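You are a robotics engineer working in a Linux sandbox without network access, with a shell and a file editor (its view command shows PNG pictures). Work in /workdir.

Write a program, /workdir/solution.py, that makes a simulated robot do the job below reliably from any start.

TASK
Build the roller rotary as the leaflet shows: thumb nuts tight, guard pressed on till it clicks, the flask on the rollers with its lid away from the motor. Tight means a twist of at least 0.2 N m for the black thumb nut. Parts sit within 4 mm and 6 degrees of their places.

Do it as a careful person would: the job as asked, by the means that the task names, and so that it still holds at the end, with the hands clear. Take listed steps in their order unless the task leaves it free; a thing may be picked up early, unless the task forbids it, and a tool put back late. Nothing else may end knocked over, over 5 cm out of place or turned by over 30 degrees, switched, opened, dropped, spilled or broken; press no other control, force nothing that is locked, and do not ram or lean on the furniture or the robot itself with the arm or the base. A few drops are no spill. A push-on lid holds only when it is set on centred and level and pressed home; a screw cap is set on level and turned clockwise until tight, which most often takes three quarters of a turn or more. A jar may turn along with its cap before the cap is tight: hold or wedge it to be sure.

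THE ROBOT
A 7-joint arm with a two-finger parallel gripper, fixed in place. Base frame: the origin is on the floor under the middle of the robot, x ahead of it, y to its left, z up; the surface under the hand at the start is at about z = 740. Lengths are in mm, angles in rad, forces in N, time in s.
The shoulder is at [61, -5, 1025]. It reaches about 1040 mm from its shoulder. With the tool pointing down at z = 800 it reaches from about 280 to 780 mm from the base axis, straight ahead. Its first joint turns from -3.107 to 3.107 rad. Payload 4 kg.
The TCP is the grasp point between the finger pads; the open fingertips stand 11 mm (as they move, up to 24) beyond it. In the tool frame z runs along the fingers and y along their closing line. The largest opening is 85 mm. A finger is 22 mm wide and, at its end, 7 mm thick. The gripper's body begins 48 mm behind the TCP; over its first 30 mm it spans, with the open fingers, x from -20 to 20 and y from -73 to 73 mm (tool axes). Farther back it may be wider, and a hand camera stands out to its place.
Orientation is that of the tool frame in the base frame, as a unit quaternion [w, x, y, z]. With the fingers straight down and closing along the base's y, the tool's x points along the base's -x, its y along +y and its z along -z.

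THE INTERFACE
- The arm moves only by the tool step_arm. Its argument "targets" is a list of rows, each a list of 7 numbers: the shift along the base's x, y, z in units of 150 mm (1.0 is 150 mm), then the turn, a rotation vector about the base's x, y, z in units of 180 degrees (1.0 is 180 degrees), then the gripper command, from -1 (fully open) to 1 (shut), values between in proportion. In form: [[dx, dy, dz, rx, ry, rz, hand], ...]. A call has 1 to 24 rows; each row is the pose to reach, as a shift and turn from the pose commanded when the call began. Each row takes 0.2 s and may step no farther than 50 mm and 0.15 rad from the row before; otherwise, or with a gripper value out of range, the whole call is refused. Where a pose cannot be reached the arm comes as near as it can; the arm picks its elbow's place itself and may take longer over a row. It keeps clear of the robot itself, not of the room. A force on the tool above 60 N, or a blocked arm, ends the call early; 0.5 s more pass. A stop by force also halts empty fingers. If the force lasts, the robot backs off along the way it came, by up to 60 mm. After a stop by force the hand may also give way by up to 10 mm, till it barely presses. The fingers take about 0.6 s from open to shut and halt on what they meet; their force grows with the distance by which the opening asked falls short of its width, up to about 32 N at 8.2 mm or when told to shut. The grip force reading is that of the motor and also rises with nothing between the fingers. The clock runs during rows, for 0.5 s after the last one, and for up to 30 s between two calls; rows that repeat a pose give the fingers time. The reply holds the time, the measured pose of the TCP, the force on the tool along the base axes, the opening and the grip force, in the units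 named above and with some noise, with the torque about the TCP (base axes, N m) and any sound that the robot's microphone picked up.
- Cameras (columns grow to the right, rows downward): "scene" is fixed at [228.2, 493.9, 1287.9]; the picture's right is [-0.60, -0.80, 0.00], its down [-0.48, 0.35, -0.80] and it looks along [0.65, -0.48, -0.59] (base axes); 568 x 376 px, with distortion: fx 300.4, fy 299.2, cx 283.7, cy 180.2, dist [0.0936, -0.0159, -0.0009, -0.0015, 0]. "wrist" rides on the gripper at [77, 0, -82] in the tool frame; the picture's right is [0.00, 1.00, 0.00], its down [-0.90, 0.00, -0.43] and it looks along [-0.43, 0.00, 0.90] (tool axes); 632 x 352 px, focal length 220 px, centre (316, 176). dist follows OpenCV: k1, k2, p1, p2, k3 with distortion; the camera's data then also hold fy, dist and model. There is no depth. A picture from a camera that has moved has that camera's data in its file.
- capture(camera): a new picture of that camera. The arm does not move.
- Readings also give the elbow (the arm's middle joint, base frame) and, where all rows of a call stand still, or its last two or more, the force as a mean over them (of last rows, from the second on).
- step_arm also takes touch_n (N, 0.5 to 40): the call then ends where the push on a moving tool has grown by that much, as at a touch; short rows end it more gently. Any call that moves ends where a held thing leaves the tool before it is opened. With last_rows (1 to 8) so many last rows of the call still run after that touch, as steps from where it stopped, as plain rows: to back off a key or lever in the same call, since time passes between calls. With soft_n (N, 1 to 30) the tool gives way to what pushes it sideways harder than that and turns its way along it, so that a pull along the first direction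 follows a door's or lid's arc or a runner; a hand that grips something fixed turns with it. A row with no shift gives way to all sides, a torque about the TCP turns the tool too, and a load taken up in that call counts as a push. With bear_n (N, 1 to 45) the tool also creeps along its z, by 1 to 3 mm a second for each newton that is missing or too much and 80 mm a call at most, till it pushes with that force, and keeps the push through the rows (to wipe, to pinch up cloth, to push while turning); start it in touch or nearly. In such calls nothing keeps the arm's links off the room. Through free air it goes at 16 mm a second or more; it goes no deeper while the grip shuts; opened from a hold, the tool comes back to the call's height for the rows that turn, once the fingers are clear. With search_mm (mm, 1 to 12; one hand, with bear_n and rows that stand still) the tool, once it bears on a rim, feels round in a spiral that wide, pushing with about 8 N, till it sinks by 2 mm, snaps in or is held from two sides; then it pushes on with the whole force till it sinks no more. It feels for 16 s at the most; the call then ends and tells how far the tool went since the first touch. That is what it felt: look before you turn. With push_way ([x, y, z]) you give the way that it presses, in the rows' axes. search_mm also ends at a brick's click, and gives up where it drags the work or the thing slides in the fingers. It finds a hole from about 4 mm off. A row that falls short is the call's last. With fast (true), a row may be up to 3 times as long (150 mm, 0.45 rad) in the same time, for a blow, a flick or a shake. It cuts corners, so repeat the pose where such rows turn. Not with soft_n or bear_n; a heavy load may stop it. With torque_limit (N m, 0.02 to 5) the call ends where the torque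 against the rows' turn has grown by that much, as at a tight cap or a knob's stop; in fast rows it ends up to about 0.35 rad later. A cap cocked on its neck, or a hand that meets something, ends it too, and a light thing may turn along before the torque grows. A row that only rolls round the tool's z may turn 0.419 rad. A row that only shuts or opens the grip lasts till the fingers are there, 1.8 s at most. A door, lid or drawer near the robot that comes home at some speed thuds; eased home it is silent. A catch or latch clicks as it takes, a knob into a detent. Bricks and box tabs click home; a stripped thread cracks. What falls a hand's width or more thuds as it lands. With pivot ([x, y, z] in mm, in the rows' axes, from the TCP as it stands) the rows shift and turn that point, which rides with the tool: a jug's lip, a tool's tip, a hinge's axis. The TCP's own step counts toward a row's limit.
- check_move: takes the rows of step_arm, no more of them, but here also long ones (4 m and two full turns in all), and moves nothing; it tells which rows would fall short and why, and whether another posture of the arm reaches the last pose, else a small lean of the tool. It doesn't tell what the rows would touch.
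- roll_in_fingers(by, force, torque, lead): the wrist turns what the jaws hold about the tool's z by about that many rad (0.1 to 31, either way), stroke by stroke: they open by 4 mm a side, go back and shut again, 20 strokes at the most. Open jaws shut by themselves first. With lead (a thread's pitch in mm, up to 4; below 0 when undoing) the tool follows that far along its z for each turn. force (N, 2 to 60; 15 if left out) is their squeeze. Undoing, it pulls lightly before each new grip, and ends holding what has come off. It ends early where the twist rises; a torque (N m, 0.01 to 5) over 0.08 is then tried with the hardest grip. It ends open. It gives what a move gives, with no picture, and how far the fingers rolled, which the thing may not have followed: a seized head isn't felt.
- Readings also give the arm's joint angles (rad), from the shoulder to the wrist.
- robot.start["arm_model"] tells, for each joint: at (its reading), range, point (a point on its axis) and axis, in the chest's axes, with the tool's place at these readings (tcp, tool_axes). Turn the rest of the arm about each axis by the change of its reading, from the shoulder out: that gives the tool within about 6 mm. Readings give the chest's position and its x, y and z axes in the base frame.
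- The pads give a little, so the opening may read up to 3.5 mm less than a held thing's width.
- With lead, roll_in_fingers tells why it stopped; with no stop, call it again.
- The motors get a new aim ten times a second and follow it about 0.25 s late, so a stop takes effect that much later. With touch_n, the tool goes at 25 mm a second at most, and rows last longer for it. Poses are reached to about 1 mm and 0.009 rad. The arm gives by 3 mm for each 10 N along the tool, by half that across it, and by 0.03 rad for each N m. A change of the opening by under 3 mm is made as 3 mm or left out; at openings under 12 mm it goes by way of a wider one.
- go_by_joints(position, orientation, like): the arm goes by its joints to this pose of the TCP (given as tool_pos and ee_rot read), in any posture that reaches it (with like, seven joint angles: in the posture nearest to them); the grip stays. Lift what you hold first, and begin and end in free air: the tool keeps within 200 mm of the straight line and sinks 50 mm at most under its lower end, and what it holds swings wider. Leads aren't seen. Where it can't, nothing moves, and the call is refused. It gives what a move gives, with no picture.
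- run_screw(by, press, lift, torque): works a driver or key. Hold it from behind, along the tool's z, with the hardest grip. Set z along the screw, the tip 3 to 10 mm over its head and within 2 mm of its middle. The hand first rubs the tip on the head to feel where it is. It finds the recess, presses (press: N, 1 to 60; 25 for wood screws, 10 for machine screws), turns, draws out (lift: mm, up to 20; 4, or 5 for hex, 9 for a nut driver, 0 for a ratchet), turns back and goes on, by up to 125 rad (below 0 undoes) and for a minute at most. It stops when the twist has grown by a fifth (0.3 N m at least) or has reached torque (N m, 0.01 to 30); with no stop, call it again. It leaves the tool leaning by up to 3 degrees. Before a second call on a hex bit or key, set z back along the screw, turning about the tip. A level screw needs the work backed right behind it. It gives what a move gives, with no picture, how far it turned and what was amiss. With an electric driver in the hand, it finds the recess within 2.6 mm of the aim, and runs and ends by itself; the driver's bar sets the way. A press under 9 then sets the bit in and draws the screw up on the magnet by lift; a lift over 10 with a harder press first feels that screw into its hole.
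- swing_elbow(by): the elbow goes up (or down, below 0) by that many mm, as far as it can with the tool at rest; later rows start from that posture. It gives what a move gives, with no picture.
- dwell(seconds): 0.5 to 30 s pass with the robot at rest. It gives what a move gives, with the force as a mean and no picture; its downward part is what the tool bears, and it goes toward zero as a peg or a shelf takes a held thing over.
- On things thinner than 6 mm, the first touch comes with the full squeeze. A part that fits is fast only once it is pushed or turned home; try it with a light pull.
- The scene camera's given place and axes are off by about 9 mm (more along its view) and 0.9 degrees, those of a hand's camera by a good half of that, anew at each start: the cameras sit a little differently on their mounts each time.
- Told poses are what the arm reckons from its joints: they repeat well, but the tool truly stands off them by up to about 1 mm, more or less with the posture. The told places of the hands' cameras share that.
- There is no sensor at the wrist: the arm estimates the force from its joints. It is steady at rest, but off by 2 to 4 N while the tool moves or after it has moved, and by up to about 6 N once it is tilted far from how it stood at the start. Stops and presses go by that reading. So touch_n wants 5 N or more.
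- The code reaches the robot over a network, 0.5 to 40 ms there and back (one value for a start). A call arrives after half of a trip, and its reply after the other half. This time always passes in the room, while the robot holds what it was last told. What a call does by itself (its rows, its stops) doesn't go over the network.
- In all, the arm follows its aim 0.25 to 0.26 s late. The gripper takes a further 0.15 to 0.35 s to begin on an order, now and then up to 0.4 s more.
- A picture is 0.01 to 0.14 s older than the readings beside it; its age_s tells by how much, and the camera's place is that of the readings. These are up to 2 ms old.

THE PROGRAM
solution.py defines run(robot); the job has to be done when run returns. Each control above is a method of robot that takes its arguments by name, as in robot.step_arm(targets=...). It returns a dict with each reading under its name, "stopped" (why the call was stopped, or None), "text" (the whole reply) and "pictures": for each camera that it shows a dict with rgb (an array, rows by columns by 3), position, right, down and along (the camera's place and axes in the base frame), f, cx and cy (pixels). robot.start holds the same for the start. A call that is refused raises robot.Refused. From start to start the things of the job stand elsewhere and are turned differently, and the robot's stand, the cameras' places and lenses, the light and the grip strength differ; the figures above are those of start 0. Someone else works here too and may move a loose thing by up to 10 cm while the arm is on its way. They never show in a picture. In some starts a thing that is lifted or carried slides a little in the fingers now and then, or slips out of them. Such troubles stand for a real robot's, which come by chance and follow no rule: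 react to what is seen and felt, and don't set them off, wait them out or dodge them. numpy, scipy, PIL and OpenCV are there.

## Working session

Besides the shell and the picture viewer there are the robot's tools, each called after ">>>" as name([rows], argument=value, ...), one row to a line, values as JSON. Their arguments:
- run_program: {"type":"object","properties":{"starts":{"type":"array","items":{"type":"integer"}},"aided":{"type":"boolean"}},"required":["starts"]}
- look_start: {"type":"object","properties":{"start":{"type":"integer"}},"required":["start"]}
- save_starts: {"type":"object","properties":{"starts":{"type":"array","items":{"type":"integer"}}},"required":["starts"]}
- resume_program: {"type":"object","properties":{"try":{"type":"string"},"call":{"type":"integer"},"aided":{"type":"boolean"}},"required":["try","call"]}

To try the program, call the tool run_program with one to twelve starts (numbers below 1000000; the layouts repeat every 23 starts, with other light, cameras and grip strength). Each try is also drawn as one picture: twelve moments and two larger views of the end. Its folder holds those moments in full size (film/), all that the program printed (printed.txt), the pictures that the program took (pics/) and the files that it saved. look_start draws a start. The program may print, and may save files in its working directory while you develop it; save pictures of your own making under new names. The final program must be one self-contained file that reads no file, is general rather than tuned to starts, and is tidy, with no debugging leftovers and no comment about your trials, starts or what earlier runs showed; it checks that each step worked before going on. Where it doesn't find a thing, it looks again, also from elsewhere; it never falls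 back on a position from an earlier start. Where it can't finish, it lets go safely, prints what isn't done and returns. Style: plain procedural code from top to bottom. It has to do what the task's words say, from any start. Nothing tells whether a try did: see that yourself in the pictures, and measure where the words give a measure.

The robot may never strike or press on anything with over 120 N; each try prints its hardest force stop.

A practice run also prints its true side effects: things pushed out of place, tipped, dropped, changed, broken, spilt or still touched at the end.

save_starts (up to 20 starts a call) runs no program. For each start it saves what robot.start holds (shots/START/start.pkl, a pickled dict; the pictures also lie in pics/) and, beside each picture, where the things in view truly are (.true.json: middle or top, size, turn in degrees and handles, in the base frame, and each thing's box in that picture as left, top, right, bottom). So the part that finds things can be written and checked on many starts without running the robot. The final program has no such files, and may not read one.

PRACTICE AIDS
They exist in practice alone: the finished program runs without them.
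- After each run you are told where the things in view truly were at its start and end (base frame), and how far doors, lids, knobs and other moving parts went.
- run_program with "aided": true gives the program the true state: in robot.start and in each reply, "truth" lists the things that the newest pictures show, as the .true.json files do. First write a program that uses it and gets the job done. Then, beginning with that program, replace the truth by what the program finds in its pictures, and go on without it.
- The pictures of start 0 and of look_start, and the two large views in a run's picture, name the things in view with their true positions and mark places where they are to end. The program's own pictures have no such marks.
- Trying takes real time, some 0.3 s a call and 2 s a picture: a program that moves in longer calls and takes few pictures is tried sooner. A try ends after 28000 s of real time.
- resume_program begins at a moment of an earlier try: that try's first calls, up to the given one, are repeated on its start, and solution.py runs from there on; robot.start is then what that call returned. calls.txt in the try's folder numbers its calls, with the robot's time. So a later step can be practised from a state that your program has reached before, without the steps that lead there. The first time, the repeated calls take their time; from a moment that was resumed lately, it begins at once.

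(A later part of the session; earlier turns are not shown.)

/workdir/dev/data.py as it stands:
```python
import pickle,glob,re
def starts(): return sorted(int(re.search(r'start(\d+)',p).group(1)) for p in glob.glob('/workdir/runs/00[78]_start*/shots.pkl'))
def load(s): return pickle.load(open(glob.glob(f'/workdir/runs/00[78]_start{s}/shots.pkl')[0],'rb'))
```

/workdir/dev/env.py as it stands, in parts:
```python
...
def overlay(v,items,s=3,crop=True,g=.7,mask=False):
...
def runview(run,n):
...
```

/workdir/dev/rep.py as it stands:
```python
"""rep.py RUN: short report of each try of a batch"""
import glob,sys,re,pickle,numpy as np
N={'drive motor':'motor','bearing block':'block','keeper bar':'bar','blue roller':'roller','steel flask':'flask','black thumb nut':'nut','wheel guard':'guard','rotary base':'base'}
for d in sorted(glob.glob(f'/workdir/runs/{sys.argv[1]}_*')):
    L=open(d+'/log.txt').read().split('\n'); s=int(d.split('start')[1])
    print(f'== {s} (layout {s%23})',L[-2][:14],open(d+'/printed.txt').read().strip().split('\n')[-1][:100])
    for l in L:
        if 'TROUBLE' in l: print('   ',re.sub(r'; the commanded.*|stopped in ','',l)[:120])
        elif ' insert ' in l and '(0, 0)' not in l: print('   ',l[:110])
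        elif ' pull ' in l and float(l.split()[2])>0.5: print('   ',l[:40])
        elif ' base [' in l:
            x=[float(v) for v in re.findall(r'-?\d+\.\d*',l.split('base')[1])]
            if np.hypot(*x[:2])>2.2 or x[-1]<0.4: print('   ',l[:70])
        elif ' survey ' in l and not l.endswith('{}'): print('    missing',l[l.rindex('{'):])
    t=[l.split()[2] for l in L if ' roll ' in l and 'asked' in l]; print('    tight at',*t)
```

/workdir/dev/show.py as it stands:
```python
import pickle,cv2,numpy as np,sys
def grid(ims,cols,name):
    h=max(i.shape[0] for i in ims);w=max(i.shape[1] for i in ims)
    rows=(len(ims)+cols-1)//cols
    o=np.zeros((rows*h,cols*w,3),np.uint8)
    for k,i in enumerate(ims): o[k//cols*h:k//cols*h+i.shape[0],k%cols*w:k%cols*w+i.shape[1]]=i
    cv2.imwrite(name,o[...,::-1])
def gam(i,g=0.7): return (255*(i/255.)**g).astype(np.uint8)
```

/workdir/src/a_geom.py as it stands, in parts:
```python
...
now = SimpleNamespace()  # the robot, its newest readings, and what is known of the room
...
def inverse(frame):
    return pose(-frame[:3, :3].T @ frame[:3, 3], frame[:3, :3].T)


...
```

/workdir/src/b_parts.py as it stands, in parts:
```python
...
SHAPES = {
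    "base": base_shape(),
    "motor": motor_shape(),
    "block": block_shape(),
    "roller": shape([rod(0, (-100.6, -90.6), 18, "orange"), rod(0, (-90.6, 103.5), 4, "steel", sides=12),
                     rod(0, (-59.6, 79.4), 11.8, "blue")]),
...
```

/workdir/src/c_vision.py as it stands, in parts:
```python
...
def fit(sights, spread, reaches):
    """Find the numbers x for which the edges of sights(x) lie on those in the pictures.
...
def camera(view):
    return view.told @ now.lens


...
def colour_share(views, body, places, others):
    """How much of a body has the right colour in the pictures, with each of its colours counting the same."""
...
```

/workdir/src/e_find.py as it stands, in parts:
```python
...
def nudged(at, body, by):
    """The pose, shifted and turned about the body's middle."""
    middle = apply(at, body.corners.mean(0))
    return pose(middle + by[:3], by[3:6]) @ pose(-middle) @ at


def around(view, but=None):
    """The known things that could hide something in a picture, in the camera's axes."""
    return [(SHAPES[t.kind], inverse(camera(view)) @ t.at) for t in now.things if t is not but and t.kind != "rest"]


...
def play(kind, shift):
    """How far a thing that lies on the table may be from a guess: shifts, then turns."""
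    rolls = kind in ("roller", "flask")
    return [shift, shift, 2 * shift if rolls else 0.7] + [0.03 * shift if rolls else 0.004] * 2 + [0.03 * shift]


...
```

>>> run_program(starts=[138,143,146,147,149,150,151,154,156,157,160,152], aided=true)

```text
start 138: the program ran to its end; ended at 1281 s after 353 calls; force stops 0; side effects: none; picture: runs/020_start138/film.png
truly, at the start (base frame, mm): rotary base middle [619.0, 123.0, 780.0], turned -93.0 degrees; drive motor middle [613.0, -324.0, 761.0], turned -94.0 degrees; bearing block middle [436.0, 124.0, 765.0], turned -175.0 degrees; keeper bar middle [482.0, -165.0, 745.0], turned 124.0 degrees; bearing block middle [366.0, -236.0, 765.0], turned -155.0 degrees; keeper bar middle [735.0, -75.0, 745.0], turned -93.0 degrees; blue roller middle [629.0, 408.0, 765.0], turned -90.0 degrees; blue roller middle [691.0, 408.0, 765.0], turned -90.0 degrees; steel flask middle [875.0, 396.0, 767.0], turned -127.0 degrees; black thumb nut middle [723.0, 163.0, 750.0], turned 65.0 degrees; black thumb nut middle [356.0, -55.0, 750.0], turned 136.0 degrees; black thumb nut middle [432.0, -9.0, 750.0], turned -34.0 degrees; black thumb nut middle [490.0, 193.0, 750.0], turned -140.0 degrees; wheel guard middle [642.0, -171.0, 751.0], turned 76.0 degrees; roller rest middle [697.0, 406.0, 749.0], turned -90.0 degrees
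truly, at the end (base frame, mm): rotary base middle [619.0, 123.0, 780.0], turned -93.0 degrees; drive motor middle [625.0, 220.0, 773.0], turned -93.0 degrees; bearing block middle [622.0, 170.0, 777.0], turned 177.0 degrees; keeper bar middle [612.0, 6.0, 807.0], turned 177.0 degrees; bearing block middle [613.0, 7.0, 777.0], turned 177.0 degrees; keeper bar middle [621.0, 170.0, 807.0], turned -3.0 degrees; blue roller middle [598.0, 100.0, 793.0], turned -93.0 degrees; blue roller middle [638.0, 97.0, 793.0], turned -93.0 degrees; steel flask middle [617.0, 86.0, 826.0], turned -93.0 degrees; black thumb nut middle [570.0, 8.0, 822.0], turned 25.0 degrees; black thumb nut middle [656.0, 4.0, 822.0], turned 120.0 degrees; black thumb nut middle [579.0, 172.0, 822.0], turned -52.0 degrees; black thumb nut middle [665.0, 167.0, 822.0], turned 175.0 degrees; wheel guard middle [623.0, 197.0, 785.0], turned -93.0 degrees; rotary leaflet middle [866.0, 104.0, 873.0], turned -90.0 degrees; roller rest middle [696.0, 406.0, 749.0], turned -90.0 degrees
truly, parts that move: brown gift box left lid wing turns from 90 (shut) to 0 (open) degrees: 0 at the start, 0 to 0 on the way, 0 at the end; brown gift box lid flap turns from 90 (shut) to 0 (open) degrees: 0 at the start, 0 to 0 on the way, 0 at the end; brown gift box lid turns from 90 (shut) to 0 (open) degrees: 0 at the start, 0 to 0 on the way, 0 at the end
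Trouble with the motor in its pocket: the motor is not where it was.
Trouble with the motor in its pocket: the arm was stopped on its way (stopped in row 7: the held thing left the tool; the commanded pose is now the measured one).
Trouble with a roller in its notches: the roller did not come up (stopped in row 6: the held thing left the tool; the commanded pose is now the measured one).
Not done: a roller in its notches.

start 143: the program ran to its end; ended at 1287 s after 342 calls; force stops 0; side effects: none; picture: runs/020_start143/film.png
truly, at the start (base frame, mm): rotary base middle [608.0, 10.0, 780.0], turned -90.0 degrees; drive motor middle [375.0, -26.0, 761.0], turned -156.0 degrees; bearing block middle [717.0, -127.0, 765.0], turned 84.0 degrees; keeper bar middle [641.0, -265.0, 745.0], turned -153.0 degrees; bearing block middle [548.0, -237.0, 765.0], turned 93.0 degrees; keeper bar middle [672.0, -365.0, 745.0], turned 33.0 degrees; blue roller middle [603.0, 340.0, 765.0], turned -97.0 degrees; blue roller middle [665.0, 332.0, 765.0], turned -97.0 degrees; steel flask middle [408.0, 90.0, 767.0], turned -66.0 degrees; black thumb nut middle [498.0, 17.0, 750.0], turned -130.0 degrees; black thumb nut middle [709.0, -41.0, 750.0], turned -105.0 degrees; black thumb nut middle [395.0, -330.0, 750.0], turned 111.0 degrees; black thumb nut middle [554.0, -349.0, 750.0], turned 63.0 degrees; wheel guard middle [357.0, -176.0, 751.0], turned 128.0 degrees; roller rest middle [670.0, 330.0, 749.0], turned -97.0 degrees
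truly, at the end (base frame, mm): 
truly, parts that move: brown gift box lid flap turns from 90 (shut) to 0 (open) degrees: 0 at the start, 0 to 0 on the way, 0 at the end; brown gift box left lid wing turns from 90 (shut) to 0 (open) degrees: 0 at the start, 0 to 0 on the way, 0 at the end
Trouble with a bearing block on its studs: the block did not come up (stopped in row 6: the held thing left the tool; the commanded pose is now the measured one).
Trouble with a thumb nut tight: the arm was stopped on its way (stopped in row 8: the held thing left the tool; the commanded pose is now the measured one).
Trouble with a thumb nut tight: the nut is not where it was.
Trouble with a thumb nut tight: the nut is not where it was.
Trouble with a thumb nut tight: the nut is not where it was.
Trouble with a thumb nut tight: the nut is not where it was.
Trouble with a thumb nut tight: the nut is not where it was.
Trouble with a thumb nut tight: the nut is not where it was.
Trouble with a thumb nut tight: the nut is not where it was.
Stopped: a thumb nut tight was tried 8 times.
Not done: a thumb nut tight; the guard clicked on; the flask on the rollers.

start 146: the program ran to its end; ended at 1257 s after 317 calls; force stops 0; side effects: none; picture: runs/020_start146/film.png
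truly, at the start (base frame, mm): rotary base middle [695.0, 19.0, 780.0], turned -95.0 degrees; drive motor middle [546.0, 112.0, 761.0], turned -52.0 degrees; bearing block middle [495.0, -97.0, 765.0], turned 86.0 degrees; keeper bar middle [723.0, -429.0, 745.0], turned -155.0 degrees; bearing block middle [406.0, -164.0, 765.0], turned 73.0 degrees; keeper bar middle [549.0, -235.0, 745.0], turned -63.0 degrees; blue roller middle [588.0, 304.0, 765.0], turned -95.0 degrees; blue roller middle [649.0, 299.0, 765.0], turned -95.0 degrees; steel flask middle [721.0, 287.0, 780.0], turned -95.0 degrees; black thumb nut middle [479.0, 40.0, 750.0], turned 28.0 degrees; black thumb nut middle [725.0, -211.0, 750.0], turned 122.0 degrees; black thumb nut middle [506.0, 222.0, 750.0], turned 98.0 degrees; black thumb nut middle [636.0, -185.0, 750.0], turned 179.0 degrees; wheel guard middle [554.0, -403.0, 751.0], turned 154.0 degrees; roller rest middle [655.0, 297.0, 749.0], turned -95.0 degrees
truly, at the end (base frame, mm): rotary base middle [695.0, 19.0, 780.0], turned -95.0 degrees; drive motor middle [704.0, 116.0, 773.0], turned -95.0 degrees; bearing block middle [700.0, 66.0, 777.0], turned 175.0 degrees; keeper bar middle [685.0, -98.0, 807.0], turned 175.0 degrees; bearing block middle [685.0, -98.0, 777.0], turned 175.0 degrees; keeper bar middle [699.0, 66.0, 807.0], turned -5.0 degrees; blue roller middle [715.0, -8.0, 793.0], turned -95.0 degrees; blue roller middle [672.0, -3.0, 793.0], turned -95.0 degrees; steel flask middle [692.0, -16.0, 825.0], turned -95.0 degrees; black thumb nut middle [742.0, 62.0, 822.0], turned 15.0 degrees; black thumb nut middle [642.0, -94.0, 822.0], turned 112.0 degrees; black thumb nut middle [728.0, -101.0, 822.0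], turned 42.0 degrees; black thumb nut middle [657.0, 69.0, 822.0], turned 67.0 degrees; wheel guard middle [702.0, 93.0, 785.0], turned -95.0 degrees; rotary leaflet middle [911.0, 86.0, 873.0], turned -92.0 degrees; roller rest middle [652.0, 297.0, 749.0], turned -95.0 degrees
truly, parts that move: brown gift box lid flap turns from 90 (shut) to 0 (open) degrees: 0 at the start, 0 to 0 on the way, 0 at the end; brown gift box lid turns from 90 (shut) to 0 (open) degrees: 0 at the start, 0 to 0 on the way, 0 at the end; brown gift box left lid wing turns from 90 (shut) to 0 (open) degrees: 0 at the start, 0 to 0 on the way, 0 at the end
Trouble with a thumb nut tight: the nut is not where it was.
The rotary is built.

start 147: the program ran to its end; ended at 350 s after 199 calls; force stops 0; side effects: none; picture: runs/020_start147/film.png
truly, at the start (base frame, mm): rotary base middle [564.0, 47.0, 780.0], turned -89.0 degrees; drive motor middle [543.0, -161.0, 761.0], turned -1.0 degrees; bearing block middle [685.0, -137.0, 765.0], turned -127.0 degrees; keeper bar middle [646.0, -233.0, 745.0], turned 6.0 degrees; bearing block middle [381.0, -172.0, 765.0], turned -96.0 degrees; keeper bar middle [673.0, -318.0, 745.0], turned -51.0 degrees; blue roller middle [354.0, 334.0, 755.0], turned -57.0 degrees; blue roller middle [607.0, 378.0, 765.0], turned -99.0 degrees; steel flask middle [688.0, 273.0, 767.0], turned 131.0 degrees; black thumb nut middle [688.0, 149.0, 750.0], turned -68.0 degrees; black thumb nut middle [403.0, -75.0, 750.0], turned -127.0 degrees; black thumb nut middle [736.0, 71.0, 750.0], turned 82.0 degrees; black thumb nut middle [430.0, 110.0, 750.0], turned -85.0 degrees; wheel guard middle [506.0, -308.0, 751.0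], turned 81.0 degrees; roller rest middle [612.0, 376.0, 749.0], turned -99.0 degrees
truly, at the end (base frame, mm): rotary base middle [564.0, 47.0, 780.0], turned -89.0 degrees; drive motor middle [563.0, 144.0, 773.0], turned -89.0 degrees; bearing block middle [564.0, 94.0, 777.0], turned -179.0 degrees; keeper bar middle [617.0, -109.0, 745.0], turned 30.0 degrees; bearing block middle [567.0, -70.0, 777.0], turned 1.0 degrees; keeper bar middle [673.0, -318.0, 745.0], turned -51.0 degrees; blue roller middle [586.0, 23.0, 793.0], turned -89.0 degrees; blue roller middle [545.0, 20.0, 793.0], turned -89.0 degrees; steel flask middle [688.0, 273.0, 767.0], turned 131.0 degrees; black thumb nut middle [688.0, 149.0, 750.0], turned -68.0 degrees; black thumb nut middle [403.0, -75.0, 750.0], turned -127.0 degrees; black thumb nut middle [736.0, 71.0, 750.0], turned 82.0 degrees; black thumb nut middle [430.0, 110.0, 750.0], turned -85.0 degrees; wheel guard middle [506.0, -308.0, 751.0], turned 81.0 degrees; rotary leaflet middle [873.0, 68.0, 873.0], turned -90.0 degrees
truly, parts that move: brown gift box lid flap turns from 90 (shut) to 0 (open) degrees: 0 at the start, 0 to 0 on the way, 0 at the end; brown gift box lid turns from 90 (shut) to 0 (open) degrees: 0 at the start, 0 to 0 on the way, 0 at the end; brown gift box left lid wing turns from 90 (shut) to 0 (open) degrees: 0 at the start, 0 to 0 on the way, 0 at the end
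Trouble with the motor in its pocket: the motor did not come up (stopped in row 5: the held thing left the tool; the commanded pose is now the measured one).
Trouble with the motor in its pocket: the motor is not where it was.
Trouble with a bearing block on its studs: the block slipped out of the fingers.
Trouble with a keeper bar on its studs: the arm was stopped on its way (stopped in row 7: the held thing left the tool; the commanded pose is now the measured one).
Trouble with a keeper bar on its studs: no grasp gets the bar to its place.
Trouble with a keeper bar on its studs: no grasp gets the bar to its place.
Trouble with a keeper bar on its studs: no grasp gets the bar to its place.
Trouble with a keeper bar on its studs: no grasp gets the bar to its place.
Trouble with a keeper bar on its studs: no grasp gets the bar to its place.
Trouble with a keeper bar on its studs: no grasp gets the bar to its place.
Trouble with a keeper bar on its studs: no grasp gets the bar to its place.
Stopped: a keeper bar on its studs was tried 8 times.
Not done: a keeper bar on its studs; a keeper bar on its studs; a thumb nut tight; a thumb nut tight; a thumb nut tight; a thumb nut tight; the guard clicked on; the flask on the rollers.

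start 149: the program ran to its end; ended at 1302 s after 319 calls; force stops 0; side effects: none; picture: runs/020_start149/film.png
truly, at the start (base frame, mm): rotary base middle [615.0, -56.0, 780.0], turned -85.0 degrees; drive motor middle [451.0, -262.0, 761.0], turned -47.0 degrees; bearing block middle [701.0, -261.0, 765.0], turned 33.0 degrees; keeper bar middle [406.0, -377.0, 745.0], turned -9.0 degrees; bearing block middle [421.0, -171.0, 765.0], turned -168.0 degrees; keeper bar middle [571.0, -264.0, 745.0], turned 25.0 degrees; blue roller middle [532.0, 246.0, 765.0], turned -87.0 degrees; blue roller middle [594.0, 249.0, 765.0], turned -87.0 degrees; steel flask middle [746.0, 301.0, 767.0], turned -98.0 degrees; black thumb nut middle [727.0, -16.0, 750.0], turned 50.0 degrees; black thumb nut middle [374.0, 60.0, 750.0], turned 167.0 degrees; black thumb nut middle [400.0, 191.0, 750.0], turned -120.0 degrees; black thumb nut middle [521.0, -381.0, 750.0], turned -98.0 degrees; wheel guard middle [417.0, -38.0, 751.0], turned 101.0 degrees
truly, at the end (base frame, mm): rotary base middle [615.0, -56.0, 780.0], turned -85.0 degrees; drive motor middle [606.0, 41.0, 773.0], turned -85.0 degrees; bearing block middle [626.0, -172.0, 777.0], turned 5.0 degrees; keeper bar middle [625.0, -172.0, 807.0], turned 5.0 degrees; bearing block middle [611.0, -9.0, 777.0], turned -175.0 degrees; keeper bar middle [610.0, -9.0, 807.0], turned 5.0 degrees; blue roller middle [639.0, -78.0, 793.0], turned -85.0 degrees; blue roller middle [597.0, -82.0, 793.0], turned -85.0 degrees; steel flask middle [619.0, -91.0, 826.0], turned -85.0 degrees; black thumb nut middle [568.0, -13.0, 822.0], turned 65.0 degrees; black thumb nut middle [654.0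, -5.0, 822.0], turned 133.0 degrees; black thumb nut middle [583.0, -176.0, 822.0], turned 164.0 degrees; black thumb nut middle [668.0, -168.0, 822.0], turned -88.0 degrees; wheel guard middle [608.0, 18.0, 785.0], turned -85.0 degrees; rotary leaflet middle [867.0, -16.0, 873.0], turned -90.0 degrees; roller rest middle [599.0, 248.0, 749.0], turned -87.0 degrees
truly, parts that move: brown gift box lid flap turns from 90 (shut) to 0 (open) degrees: 0 at the start, 0 to 0 on the way, 0 at the end; brown gift box left lid wing turns from 90 (shut) to 0 (open) degrees: 0 at the start, 0 to 0 on the way, 0 at the end
Trouble with a thumb nut tight: the nut is not where it was.
The rotary is built.

start 150: the program ran to its end; ended at 1238 s after 318 calls; force stops 0; side effects: none; picture: runs/020_start150/film.png
truly, at the start (base frame, mm): rotary base middle [654.0, 74.0, 780.0], turned -88.0 degrees; drive motor middle [551.0, -393.0, 761.0], turned -21.0 degrees; bearing block middle [545.0, -35.0, 765.0], turned 93.0 degrees; keeper bar middle [742.0, -130.0, 745.0], turned -171.0 degrees; bearing block middle [816.0, -192.0, 765.0], turned 13.0 degrees; keeper bar middle [611.0, -151.0, 745.0], turned -156.0 degrees; blue roller middle [479.0, 419.0, 755.0], turned -99.0 degrees; blue roller middle [679.0, 398.0, 765.0], turned -97.0 degrees; steel flask middle [769.0, 124.0, 767.0], turned 102.0 degrees; black thumb nut middle [518.0, 53.0, 750.0], turned 77.0 degrees; black thumb nut middle [783.0, 9.0, 750.0], turned 65.0 degrees; black thumb nut middle [470.0, 126.0, 750.0], turned -29.0 degrees; black thumb nut middle [434.0, -222.0, 750.0], turned -47.0 degrees; wheel guard middle [732.0, -284.0, 751.0], turned 176.0 degrees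; roller rest middle [684.0, 396.0, 749.0], turned -97.0 degrees
truly, at the end (base frame, mm): rotary base middle [654.0, 74.0, 780.0], turned -88.0 degrees; drive motor middle [651.0, 171.0, 773.0], turned -88.0 degrees; bearing block middle [653.0, 121.0, 777.0], turned -179.0 degrees; keeper bar middle [652.0, 121.0, 807.0], turned -178.0 degrees; bearing block middle [657.0, -43.0, 777.0], turned 1.0 degrees; keeper bar middle [657.0, -43.0, 807.0], turned -178.0 degrees; blue roller middle [675.0, 49.0, 793.0], turned -89.0 degrees; blue roller middle [634.0, 48.0, 793.0], turned -89.0 degrees; steel flask middle [655.0, 39.0, 826.0], turned -89.0 degrees; black thumb nut middle [609.0, 120.0, 822.0], turned 71.0 degrees; black thumb nut middle [614.0, -44.0, 822.0], turned 45.0 degrees; black thumb nut middle [695.0, 122.0, 822.0], turned -50.0 degrees; black thumb nut middle [700.0, -42.0, 822.0], turned -38.0 degrees; wheel guard middle [652.0, 148.0, 785.0], turned -88.0 degrees; rotary leaflet middle [923.0, 58.0, 873.0], turned -91.0 degrees; roller rest middle [684.0, 396.0, 749.0], turned -97.0 degrees
truly, parts that move: brown gift box left lid wing turns from 90 (shut) to 0 (open) degrees: 0 at the start, 0 to 0 on the way, 0 at the end; brown gift box lid flap turns from 90 (shut) to 0 (open) degrees: 0 at the start, 0 to 0 on the way, 0 at the end
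Trouble with a thumb nut tight: the nut is not where it was.
The rotary is built.

start 151: the program ran to its end; ended at 1314 s after 337 calls; force stops 0; side effects: none; picture: runs/020_start151/film.png
truly, at the start (base frame, mm): rotary base middle [606.0, 127.0, 780.0], turned -105.0 degrees; drive motor middle [721.0, -250.0, 761.0], turned 82.0 degrees; bearing block middle [538.0, -299.0, 765.0], turned 23.0 degrees; keeper bar middle [598.0, -227.0, 745.0], turned -1.0 degrees; bearing block middle [669.0, -113.0, 765.0], turned -47.0 degrees; keeper bar middle [355.0, -188.0, 745.0], turned 157.0 degrees; blue roller middle [559.0, 420.0, 765.0], turned -90.0 degrees; blue roller middle [348.0, 199.0, 755.0], turned 90.0 degrees; steel flask middle [821.0, 449.0, 767.0], turned -102.0 degrees; black thumb nut middle [627.0, 526.0, 750.0], turned 134.0 degrees; black thumb nut middle [467.0, -180.0, 750.0], turned 104.0 degrees; black thumb nut middle [486.0, -107.0, 750.0], turned -78.0 degrees; black thumb nut middle [407.0, 159.0, 750.0], turned 87.0 degrees; wheel guard middle [367.0, -81.0, 751.0], turned 46.0 degrees; roller rest middle [628.0, 418.0, 749.0], turned -90.0 degrees
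truly, at the end (base frame, mm): rotary base middle [606.0, 127.0, 780.0], turned -105.0 degrees; drive motor middle [633.0, 221.0, 773.0], turned -105.0 degrees; bearing block middle [576.0, 14.0, 777.0], turned -15.0 degrees; keeper bar middle [618.0, 172.0, 807.0], turned -16.0 degrees; bearing block middle [619.0, 173.0, 777.0], turned -16.0 degrees; keeper bar middle [575.0, 15.0, 807.0], turned 165.0 degrees; blue roller middle [620.0, 98.0, 793.0], turned -105.0 degrees; blue roller middle [581.0, 109.0, 793.0], turned -105.0 degrees; steel flask middle [598.0, 93.0, 826.0], turned -105.0 degrees; black thumb nut middle [534.0, 26.0, 822.0], turned 66.0 degrees; black thumb nut middle [617.0, 3.0, 822.0], turned 111.0 degrees; black thumb nut middle [577.0, 184.0, 822.0], turned -75.0 degrees; black thumb nut middle [660.0, 161.0, 822.0], turned 46.0 degrees; wheel guard middle [626.0, 198.0, 785.0], turned -105.0 degrees; rotary leaflet middle [844.0, 139.0, 873.0], turned -88.0 degrees; roller rest middle [627.0, 418.0, 749.0], turned -90.0 degrees
truly, parts that move: brown gift box left lid wing turns from 90 (shut) to 0 (open) degrees: 0 at the start, 0 to 0 on the way, 0 at the end; brown gift box lid flap turns from 90 (shut) to 0 (open) degrees: 0 at the start, 0 to 0 on the way, 0 at the end; brown gift box lid turns from 90 (shut) to 0 (open) degrees: 0 at the start, 0 to 0 on the way, 0 at the end; brown gift box right lid wing turns from 90 (shut) to 0 (open) degrees: 0 at the start, 0 to 0 on the way, 0 at the end
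Not done: a bearing block on its studs.

start 154: the program ran to its end; ended at 1216 s after 302 calls; force stops 0; side effects: none; picture: runs/020_start154/film.png
truly, at the start (base frame, mm): rotary base middle [608.0, 110.0, 780.0], turned -90.0 degrees; drive motor middle [718.0, -20.0, 761.0], turned -120.0 degrees; bearing block middle [544.0, -309.0, 765.0], turned 60.0 degrees; keeper bar middle [683.0, -168.0, 745.0], turned 146.0 degrees; bearing block middle [428.0, 9.0, 765.0], turned 61.0 degrees; keeper bar middle [401.0, -103.0, 745.0], turned 140.0 degrees; blue roller middle [545.0, 425.0, 765.0], turned -100.0 degrees; blue roller middle [606.0, 414.0, 765.0], turned -100.0 degrees; steel flask middle [448.0, 333.0, 767.0], turned 70.0 degrees; black thumb nut middle [717.0, 146.0, 750.0], turned -39.0 degrees; black thumb nut middle [550.0, -174.0, 750.0], turned 150.0 degrees; black thumb nut middle [502.0, 129.0, 750.0], turned 138.0 degrees; black thumb nut middle [504.0, -44.0, 750.0], turned 13.0 degrees; wheel guard middle [366.0, -227.0, 751.0], turned -173.0 degrees
truly, at the end (base frame, mm): rotary base middle [608.0, 110.0, 780.0], turned -90.0 degrees; drive motor middle [608.0, 207.0, 773.0], turned -90.0 degrees; bearing block middle [608.0, -7.0, 777.0], turned 180.0 degrees; keeper bar middle [607.0, 157.0, 807.0], turned 180.0 degrees; bearing block middle [609.0, 157.0, 777.0], turned 0.0 degrees; keeper bar middle [607.0, -6.0, 807.0], turned -180.0 degrees; blue roller middle [630.0, 86.0, 793.0], turned -90.0 degrees; blue roller middle [588.0, 84.0, 793.0], turned -90.0 degrees; steel flask middle [609.0, 75.0, 826.0], turned -90.0 degrees; black thumb nut middle [565.0, -7.0, 822.0], turned -75.0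 degrees; black thumb nut middle [651.0, -7.0, 822.0], turned 137.0 degrees; black thumb nut middle [651.0, 157.0, 822.0], turned 113.0 degrees; black thumb nut middle [565.0, 157.0, 822.0], turned 8.0 degrees; wheel guard middle [608.0, 184.0, 785.0], turned -90.0 degrees; rotary leaflet middle [871.0, 100.0, 873.0], turned -89.0 degrees; roller rest middle [611.0, 412.0, 749.0], turned -100.0 degrees
truly, parts that move: brown gift box left lid wing turns from 90 (shut) to 0 (open) degrees: 0 at the start, 0 to 0 on the way, 0 at the end; brown gift box lid flap turns from 90 (shut) to 0 (open) degrees: 0 at the start, 0 to 0 on the way, 0 at the end
The rotary is built.

start 156: the program ran to its end; ended at 1359 s after 306 calls; force stops 0; side effects: none; picture: runs/020_start156/film.png
truly, at the start (base frame, mm): rotary base middle [603.0, 45.0, 780.0], turned -95.0 degrees; drive motor middle [517.0, -184.0, 761.0], turned -97.0 degrees; bearing block middle [699.0, -141.0, 765.0], turned 165.0 degrees; keeper bar middle [623.0, -305.0, 745.0], turned 127.0 degrees; bearing block middle [699.0, -215.0, 765.0], turned -170.0 degrees; keeper bar middle [392.0, -123.0, 745.0], turned 116.0 degrees; blue roller middle [577.0, 394.0, 765.0], turned -94.0 degrees; blue roller middle [639.0, 389.0, 765.0], turned -94.0 degrees; steel flask middle [433.0, 300.0, 767.0], turned -52.0 degrees; black thumb nut middle [486.0, -50.0, 750.0], turned 40.0 degrees; black thumb nut middle [727.0, 48.0, 750.0], turned -100.0 degrees; black thumb nut middle [489.0, -102.0, 750.0], turned 10.0 degrees; black thumb nut middle [731.0, 131.0, 750.0], turned -43.0 degrees; wheel guard middle [419.0, -322.0, 751.0], turned -124.0 degrees; brown gift box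 lid flap middle [623.0, -520.0, 741.0], turned to 0.0 degrees (shut 90.0, open 0.0)
truly, at the end (base frame, mm): rotary base middle [603.0, 45.0, 780.0], turned -95.0 degrees; drive motor middle [612.0, 141.0, 773.0], turned -95.0 degrees; bearing block middle [608.0, 92.0, 777.0], turned 175.0 degrees; keeper bar middle [592.0, -72.0, 807.0], turned 175.0 degrees; bearing block middle [593.0, -72.0, 777.0], turned 175.0 degrees; keeper bar middle [607.0, 92.0, 807.0], turned 175.0 degrees; blue roller middle [623.0, 18.0, 793.0], turned -95.0 degrees; blue roller middle [581.0, 22.0, 793.0], turned -95.0 degrees; steel flask middle [601.0, 9.0, 826.0], turned -95.0 degrees; black thumb nut middle [650.0, 88.0, 822.0], turned 23.0 degrees; black thumb nut middle [550.0, -68.0, 822.0], turned -144.0 degrees; black thumb nut middle [564.0, 95.0, 822.0], turned -48.0 degrees; black thumb nut middle [635.0, -76.0, 822.0], turned -105.0 degrees; wheel guard middle [610.0, 118.0, 785.0], turned -95.0 degrees; rotary leaflet middle [871.0, 81.0, 873.0], turned -90.0 degrees; roller rest middle [645.0, 387.0, 749.0], turned -94.0 degrees
truly, parts that move: brown gift box lid flap turns from 90 (shut) to 0 (open) degrees: 0 at the start, 0 to 0 on the way, 0 at the end; brown gift box left lid wing turns from 90 (shut) to 0 (open) degrees: 0 at the start, 0 to 0 on the way, 0 at the end
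The rotary is built.

start 157: the program ran to its end; ended at 1261 s after 333 calls; force stops 0; side effects: none; picture: runs/020_start157/film.png
truly, at the start (base frame, mm): rotary base middle [574.0, -22.0, 780.0], turned -84.0 degrees; drive motor middle [715.0, -110.0, 761.0], turned 102.0 degrees; bearing block middle [715.0, -433.0, 765.0], turned 60.0 degrees; keeper bar middle [538.0, -301.0, 745.0], turned 133.0 degrees; bearing block middle [400.0, -32.0, 765.0], turned 24.0 degrees; keeper bar middle [712.0, -274.0, 745.0], turned -79.0 degrees; blue roller middle [541.0, 252.0, 765.0], turned -90.0 degrees; blue roller middle [603.0, 252.0, 765.0], turned -90.0 degrees; steel flask middle [768.0, 300.0, 767.0], turned -17.0 degrees; black thumb nut middle [417.0, 224.0, 750.0], turned 6.0 degrees; black thumb nut middle [457.0, -113.0, 750.0], turned -107.0 degrees; black thumb nut middle [628.0, -227.0, 750.0], turned -152.0 degrees; black thumb nut middle [726.0, 19.0, 750.0], turned 24.0 degrees; wheel guard middle [541.0, -462.0, 751.0], turned -134.0 degrees; roller rest middle [608.0, 250.0, 749.0], turned -90.0 degrees
truly, at the end (base frame, mm): rotary base middle [574.0, -22.0, 780.0], turned -84.0 degrees; drive motor middle [564.0, 75.0, 773.0], turned -85.0 degrees; bearing block middle [585.0, -138.0, 777.0], turned -174.0 degrees; keeper bar middle [585.0, -138.0, 807.0], turned -174.0 degrees; bearing block middle [569.0, 26.0, 777.0], turned 6.0 degrees; keeper bar middle [568.0, 25.0, 807.0], turned 6.0 degrees; blue roller middle [597.0, -44.0, 793.0], turned -84.0 degrees; blue roller middle [556.0, -48.0, 793.0], turned -84.0 degrees; steel flask middle [578.0, -57.0, 826.0], turned -84.0 degrees; black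 thumb nut middle [629.0, -134.0, 822.0], turned -60.0 degrees; black thumb nut middle [612.0, 29.0, 822.0], turned -115.0 degrees; black thumb nut middle [526.0, 21.0, 822.0], turned -156.0 degrees; black thumb nut middle [543.0, -142.0, 822.0], turned -11.0 degrees; wheel guard middle [566.0, 52.0, 785.0], turned -84.0 degrees; rotary leaflet middle [881.0, -33.0, 873.0], turned -91.0 degrees; roller rest middle [607.0, 250.0, 749.0], turned -90.0 degrees
truly, parts that move: brown gift box lid flap turns from 90 (shut) to 0 (open) degrees: 0 at the start, 0 to 0 on the way, 0 at the end; brown gift box left lid wing turns from 90 (shut) to 0 (open) degrees: 0 at the start, 0 to 0 on the way, 0 at the end
Trouble with a bearing block on its studs: the arm was stopped on its way (stopped in row 9: the held thing left the tool; the commanded pose is now the measured one).
The rotary is built.

start 160: the program ran to its end; ended at 1425 s after 379 calls; force stops 0; side effects: none; picture: runs/020_start160/film.png
truly, at the start (base frame, mm): rotary base middle [630.0, 137.0, 780.0], turned 92.0 degrees; drive motor middle [555.0, -64.0, 761.0], turned 135.0 degrees; bearing block middle [411.0, 153.0, 765.0], turned 101.0 degrees; keeper bar middle [335.0, -189.0, 745.0], turned -115.0 degrees; bearing block middle [601.0, -140.0, 765.0], turned 10.0 degrees; keeper bar middle [711.0, -264.0, 745.0], turned -14.0 degrees; blue roller middle [414.0, 354.0, 755.0], turned -73.0 degrees; blue roller middle [672.0, 437.0, 765.0], turned -102.0 degrees; steel flask middle [799.0, 419.0, 769.0], turned -4.0 degrees; black thumb nut middle [481.0, 162.0, 750.0], turned -178.0 degrees; black thumb nut middle [527.0, 118.0, 750.0], turned -151.0 degrees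; black thumb nut middle [655.0, -72.0, 750.0], turned -51.0 degrees; black thumb nut middle [453.0, -117.0, 750.0], turned -49.0 degrees; wheel guard middle [581.0, -266.0, 751.0], turned 93.0 degrees; rotary leaflet middle [852.0, 97.0, 873.0], turned -87.0 degrees
truly, at the end (base frame, mm): rotary base middle [630.0, 137.0, 780.0], turned 92.0 degrees; drive motor middle [634.0, 40.0, 773.0], turned 92.0 degrees; bearing block middle [626.0, 254.0, 777.0], turned 3.0 degrees; keeper bar middle [625.0, 254.0, 807.0], turned 2.0 degrees; bearing block middle [633.0, 90.0, 777.0], turned 2.0 degrees; keeper bar middle [632.0, 90.0, 807.0], turned 2.0 degrees; blue roller middle [609.0, 162.0, 793.0], turned 92.0 degrees; blue roller middle [650.0, 164.0, 793.0], turned 92.0 degrees; steel flask middle [629.0, 171.0, 826.0], turned 92.0 degrees; black thumb nut middle [669.0, 256.0, 822.0], turned 161.0 degrees; black thumb nut middle [675.0, 92.0, 822.0], turned 177.0 degrees; black thumb nut middle [589.0, 88.0, 822.0], turned -66.0 degrees; black thumb nut middle [583.0, 252.0, 822.0], turned -28.0 degrees; wheel guard middle [633.0, 63.0, 785.0], turned 92.0 degrees; rotary leaflet middle [852.0, 97.0, 873.0], turned -87.0 degrees; roller rest middle [678.0, 434.0, 749.0], turned -102.0 degrees
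truly, parts that move: brown gift box left lid wing turns from 90 (shut) to 0 (open) degrees: 0 at the start, 0 to 0 on the way, 0 at the end; brown gift box lid flap turns from 90 (shut) to 0 (open) degrees: 0 at the start, 0 to 0 on the way, 0 at the end; brown gift box lid turns from 90 (shut) to 0 (open) degrees: 0 at the start, 0 to 0 on the way, 0 at the end
Trouble with a roller in its notches: the arm was stopped on its way (stopped in row 9: the held thing left the tool; the commanded pose is now the measured one).
Trouble with the guard clicked on: the arm was stopped on its way (stopped in row 14: the held thing left the tool; the commanded pose is now the measured one).
Trouble with the guard clicked on: the arm was stopped on its way (stopped in row 1: the held thing left the tool; the commanded pose is now the measured one).
The rotary is built.

start 152: the program ran to its end; ended at 1238 s after 335 calls; force stops 0; side effects: none; picture: runs/020_start152/film.png
truly, at the start (base frame, mm): rotary base middle [708.0, 112.0, 780.0], turned -91.0 degrees; drive motor middle [516.0, -60.0, 761.0], turned 90.0 degrees; bearing block middle [556.0, 155.0, 765.0], turned -150.0 degrees; keeper bar middle [796.0, -202.0, 745.0], turned -179.0 degrees; bearing block middle [731.0, -121.0, 765.0], turned -15.0 degrees; keeper bar middle [520.0, -223.0, 745.0], turned -8.0 degrees; blue roller middle [557.0, 423.0, 765.0], turned -78.0 degrees; blue roller middle [617.0, 436.0, 765.0], turned -78.0 degrees; steel flask middle [753.0, 459.0, 767.0], turned 89.0 degrees; black thumb nut middle [552.0, 267.0, 750.0], turned -34.0 degrees; black thumb nut middle [807.0, 252.0, 750.0], turned 154.0 degrees; black thumb nut middle [606.0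, 85.0, 750.0], turned 30.0 degrees; black thumb nut middle [581.0, -39.0, 750.0], turned -56.0 degrees; wheel guard middle [594.0, -131.0, 751.0], turned -136.0 degrees; brown gift box lid flap middle [723.0, -470.0, 741.0], turned to 0.0 degrees (shut 90.0, open 0.0); brown gift box left lid wing middle [622.0, -559.0, 741.0], turned to 0.0 degrees (shut 90.0, open 0.0)
truly, at the end (base frame, mm): rotary base middle [708.0, 111.0, 780.0], turned -91.0 degrees; drive motor middle [711.0, 208.0, 773.0], turned -91.0 degrees; bearing block middle [710.0, 159.0, 777.0], turned 178.0 degrees; keeper bar middle [709.0, 158.0, 807.0], turned 179.0 degrees; bearing block middle [705.0, -5.0, 777.0], turned -1.0 degrees; keeper bar middle [705.0, -5.0, 807.0], turned -1.0 degrees; blue roller middle [729.0, 85.0, 793.0], turned -92.0 degrees; blue roller middle [687.0, 86.0, 793.0], turned -92.0 degrees; steel flask middle [708.0, 75.0, 825.0], turned -92.0 degrees; black thumb nut middle [748.0, -6.0, 822.0], turned -90.0 degrees; black thumb nut middle [662.0, -4.0, 822.0], turned 114.0 degrees; black thumb nut middle [752.0, 157.0, 822.0], turned 5.0 degrees; black thumb nut middle [666.0, 160.0, 822.0], turned -35.0 degrees; wheel guard middle [710.0, 185.0, 785.0], turned -91.0 degrees; rotary leaflet middle [961.0, 198.0, 873.0], turned -84.0 degrees; roller rest middle [623.0, 436.0, 749.0], turned -78.0 degrees
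truly, parts that move: brown gift box lid flap turns from 90 (shut) to 0 (open) degrees: 0 at the start, 0 to 0 on the way, 0 at the end; brown gift box left lid wing turns from 90 (shut) to 0 (open) degrees: 0 at the start, 0 to 0 on the way, 0 at the end; brown gift box left back ear turns from 90 (shut) to 0 (open) degrees: 0 at the start, 0 to 0 on the way, 0 at the end
The rotary is built.
```

```bash
cd /workdir; python dev/rep.py 020 | grep -v "no grasp\|not where it was" | cut -c1-130
```

```text
== 138 (layout 0) [1281|1946] se Not done: a roller in its notches.
    [108|179] TROUBLE the arm was stopped on its way (row 7: the held thing left the tool
    [217|269] TROUBLE the roller did not come up (row 6: the held thing left the tool
    tight at 37.15 37.17 37.87 37.88 37.34 37.36 37.87 37.99
== 143 (layout 5) [1287|1839] se Not done: a thumb nut tight; the guard clicked on; the flask on the rollers.
    [109|185] TROUBLE the block did not come up (row 6: the held thing left the tool
    [163|228] base [-0.84  2.24 -0.95] -0.10 0.75
    [171|239] base [-0.07 -2.22  0.17] 0.05 0.77
    [1087|1720] TROUBLE the arm was stopped on its way (row 8: the held thing left the tool
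    tight at 38.01 50.61 53.57 37.87 37.88 39.21 41.18
== 146 (layout 8) [1257|2050] se The rotary is built.
    tight at 41.18 41.20 37.60 39.14 37.83 37.85 37.88 40.34
== 147 (layout 9) [350|357] send Not done: a keeper bar on its studs; a keeper bar on its studs; a thumb nut tight; a thumb nut ti
    [82|161] TROUBLE the motor did not come up (row 5: the held thing left the tool
    [183|229] TROUBLE the block slipped out of the fingers
    [252|289] TROUBLE the arm was stopped on its way (row 7: the held thing left the tool
    tight at
== 149 (layout 11) [1302|2172] se The rotary is built.
    tight at 37.52 38.53 40.97 44.11 38.04 38.56 38.06 44.86
== 150 (layout 12) [1238|1927] se The rotary is built.
    tight at 37.33 38.41 37.88 37.90 38.22 41.39 37.87 37.88
== 151 (layout 13) [1314|2147] se Not done: a bearing block on its studs.
    tight at 37.95 41.13 37.88 41.06 38.18 38.20 37.85 37.86
== 152 (layout 14) [1238|2004] se The rotary is built.
    tight at 37.88 37.90 37.97 37.99 37.88 37.90 37.71 38.07
== 154 (layout 16) [1216|2121] se The rotary is built.
    [132|206] base [-0.78  2.1  -0.81] -0.21 0.72
    tight at 37.34 37.36 37.88 37.90 37.50 37.52 38.04 43.80
== 156 (layout 18) [1359|2266] se The rotary is built.
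    tight at 37.34 38.34 38.04 46.94 37.52 42.72 41.20 42.79
== 157 (layout 19) [1261|2284] se The rotary is built.
    [132|200] TROUBLE the arm was stopped on its way (row 9: the held thing left the tool
    [171|238] insert block (0.8, 0) short 0.04 [-0.34 -1.32] ('TRUE', [-2.4, -2.0, 83.0])
    tight at 37.67 37.69 37.69 38.91 37.50 37.52 38.06 40.68
== 160 (layout 22) [1425|2213] se The rotary is built.
    [177|252] TROUBLE the arm was stopped on its way (row 9: the held thing left the tool
    [1238|2007] TROUBLE the arm was stopped on its way (row 14: the held thing left the tool
    [1273|2036] TROUBLE the arm was stopped on its way (row 1: the held thing left the tool
    [1372|2133] insert guard (0.8, 0) short -1.39 [-0.69  0.29] ('TRUE', [0.4, 1.6, 86.8])
    tight at 37.71 37.71 38.23 38.27 37.71 43.48 37.34 44.67
```

```bash
cd /workdir && grep -h HEARD runs/020_*/log.txt | awk '{print $3}' | sort | uniq -c; grep -A22 "row 8: the held" runs/020_start143/log.txt | grep -v "send\|travel" | cut -c1-200 | tail -9; grep -A14 "row 7: the held" runs/020_start147/log.txt | grep -v "send\|travel" | cut -c1-200 | tail -6; grep "seated" runs/020_start1{38,51}/log.txt | tail -n +14 | grep -B0 "" | awk '{print}' | cut -c15-130 | grep "13[01][0-9]|\|128[01]|" | head -30
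```

```text
     10 snap
      4 thud
[1100|1728] view 61 call 250
[1100|1728] admit nut [ 524. -141.  761.] 0.87
[1100|1728] stock [('guard', [383.0, -156.0, 751.0]), ('rest', [671.0, 329.0, 739.0]), ('flask', [408.0, 90.0, 767.0]), ('nut', [524.0, -141.0, 761.0])] {}
[1100|1730] route nut [ 523.97 -141.33  761.03] stage [array([-104.75,   48.36,  -12.74]), array([ 30.  ,  20.  , -34.64])] 46 46
[1108|1734] view 62 call 253
[1108|1734] follow nut [ 0.42 -0.27  0.17] [ 0.01 -0.   -0.06] 0.84
[1111|1736] view 63 call 256
[1111|1736] follow nut [-0.04 -0.2   0.43] [-0.01 -0.   -0.  ] 0.29
[1111|1736] TROUBLE the nut is not where it was
[252|289] TROUBLE the arm was stopped on its way (stopped in row 7: the held thing left the tool; the commanded pose is now the measured one)
[259|294] view 45 call 150
[267|298] view 46 call 154
[267|298] admit bar [ 617. -109.  745.] 0.82
[267|298] stock [('nut', [689.0, 149.0, 740.0]), ('nut', [737.0, 71.0, 740.0]), ('nut', [403.0, -75.0, 739.0]), ('nut', [430.0, 110.0, 740.0]), ('guard', [501.0, -342.0, 751.0]), ('bar', [673.0, -318.
[267|301] TROUBLE no grasp gets the bar to its place
138/log.txt:[1281|1946] seated motor [ 0.45 -0.03 -1.93] 0.46 0.54 ('TRUE', [0.2, 0.9, 0.0])
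138/log.txt:[1281|1946] seated block [-0.17 -0.09  1.02] 1.77 0.67 ('TRUE', [0.3, 0.5, 0.0])
138/log.txt:[1281|1946] seated block [-0.   -0.87 -1.67] 1.24 0.69 ('TRUE', [-0.6, 0.1, 0.0])
138/log.txt:[1281|1946] seated roller [-1.15  0.19  0.61] 0.79 0.51 ('TRUE', [-2.1, 1.2, 0.0])
138/log.txt:[1281|1946] seated roller [-1.28 -0.1   0.42] 0.84 0.41 ('TRUE', [-1.2, -0.7, 0.0])
138/log.txt:[1281|1946] seated bar [-0.33 -0.07  1.03] 1.44 0.78 ('TRUE', [0.4, -0.5, 0.0])
138/log.txt:[1281|1946] seated bar [-0.65 -0.03 -1.04] 0.37 0.72 ('TRUE', [0.4, -0.9, 0.0])
138/log.txt:[1281|1946] seated nut [-0.29 -0.33 -1.  ] 0.44 0.84 ('TRUE', [0.6, 0.5, -0.2])
138/log.txt:[1281|1946] seated nut [-0.26  0.07 -1.11] 0.36 0.79 ('TRUE', [1.1, 0.6, -0.2])
138/log.txt:[1281|1946] seated nut [-0.46 -0.36  0.15] 0.46 0.87 ('TRUE', [0.6, 0.1, -0.2])
138/log.txt:[1281|1946] seated nut [-0.26 -0.19  0.12] 0.56 0.87 ('TRUE', [0.1, 0.2, -0.2])
138/log.txt:[1281|1946] seated guard [ 0.82 -0.17 -0.07] 1.95 0.95 ('TRUE', [0.3, 0.1, -0.2])
138/log.txt:[1281|1946] seated flask [ 1.06 -0.62  0.54] 4.08 0.72 ('TRUE', [2.3, -0.1, 0.3])
151/log.txt:[1303|2139] seated flask [0.3  0.68 0.8 ] 0.55 0.86 ('TRUE', [0.1, 1.1, 0.3])
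151/log.txt:[1314|2147] seated motor [ 0.34  0.56 -1.31] 0.75 0.47 ('TRUE', [-0.4, 1.8, 0.0])
151/log.txt:[1314|2147] seated block [-0.02  0.24 -0.21] 1.45 0.29 ('TRUE', [-0.4, 0.7, 0.0])
151/log.txt:[1314|2147] seated block [ 0.47 -1.58 -2.06] 0.90 0.79 ('TRUE', [0.1, 0.3, 0.0])
151/log.txt:[1314|2147] seated roller [-0.84  0.8   0.17] 1.04 0.66 ('TRUE', [-2.3, 1.5, 0.0])
151/log.txt:[1314|2147] seated roller [-0.99  0.13  0.03] 0.26 0.63 ('TRUE', [-1.8, 0.0, 0.0])
151/log.txt:[1314|2147] seated bar [-0.35 -0.59  0.98] 1.22 0.87 ('TRUE', [0.8, -0.1, 0.0])
151/log.txt:[1314|2147] seated bar [-0.62 -0.11 -0.48] 0.70 0.73 ('TRUE', [-0.6, -1.0, 0.0])
151/log.txt:[1314|2147] seated nut [ 0.06 -0.27 -0.32] 0.17 0.90 ('TRUE', [-0.2, 0.2, -0.2])
151/log.txt:[1314|2147] seated nut [-0.04  0.1  -0.53] 0.24 0.65 ('TRUE', [0.6, 0.4, -0.2])
151/log.txt:[1314|2147] seated nut [-0.07 -0.35  0.06] 0.14 0.74 ('TRUE', [-0.6, -0.4, -0.2])
151/log.txt:[1314|2147] seated nut [-0.16 -0.11  0.2 ] 0.25 0.90 ('TRUE', [0.1, -0.3, -0.2])
151/log.txt:[1314|2147] seated guard [ 0.83  0.01 -0.15] 1.71 0.97 ('TRUE', [0.6, 0.9, -0.2])
151/log.txt:[1314|2147] seated flask [ 0.16  0.66 -0.36] 0.26 0.82 ('TRUE', [0.1, 1.1, 0.3])
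```

```bash
cd /workdir/dev && cat > q.py <<'EOF'
from env import *
ims=[]
for run,n in (('020_start143',62),('020_start143',63),('020_start147',46)):
    for k in range(1,6): runview(run,k)
    v=runview(run,n); ims.append(overlay(v,[(SHAPES[t.kind],t.at) for t in now.things if not t.done and t.kind in('nut','bar')],1.2,crop=False,mask=True))
    if n==63:
        p=[t for t in now.things if t.kind=='nut' and not t.done][0]; b=SHAPES['nut']; at=inverse(camera(v))@p.at
        print(fit(lambda x:[(v,b,inverse(camera(v))@nudged(p.at,b,x),around(v,p))],play('nut',1),(5,3,2))[1],colour_share([v],b,[at],[around(v,p)]))
grid(ims,2,'a.png')
EOF
python q.py; grep -h "follow" ../runs/020_*/log.txt ../runs/016_*/log.txt | awk '{k=$3; v=$NF; a[k]=a[k]" "v} END{for(k in a){n=split(a[k],x," "); asort(x); printf "%s n=%d:",k,n; for(i=1;i<=14&&i<=n;i++) printf " %s",x[i]; print " med",x[int(n/2)]}}'
```

```text
0.6982347369194031 0.16666666666666666
guard n=50: 0.70 0.70 0.74 0.74 0.76 0.78 0.79 0.79 0.80 0.83 0.84 0.85 0.85 0.86 med 0.94
flask n=20: 0.55 0.58 0.61 0.62 0.68 0.69 0.71 0.75 0.76 0.78 0.81 0.84 0.85 0.85 med 0.78
nut n=122: 0.00 0.01 0.02 0.22 0.29 0.30 0.30 0.31 0.33 0.34 0.63 0.67 0.69 0.69 med 0.83
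block n=56: 0.78 0.79 0.80 0.82 0.83 0.83 0.84 0.85 0.86 0.86 0.86 0.87 0.87 0.87 med 0.91
motor n=33: 0.03 0.05 0.47 0.52 0.55 0.60 0.63 0.71 0.72 0.72 0.73 0.73 0.74 0.74 med 0.76
roller n=56: 0.69 0.69 0.69 0.70 0.70 0.70 0.70 0.70 0.70 0.71 0.71 0.71 0.71 0.72 med 0.77
bar n=50: 0.86 0.87 0.88 0.88 0.90 0.90 0.91 0.91 0.91 0.92 0.92 0.93 0.93 0.93 med 0.94
```

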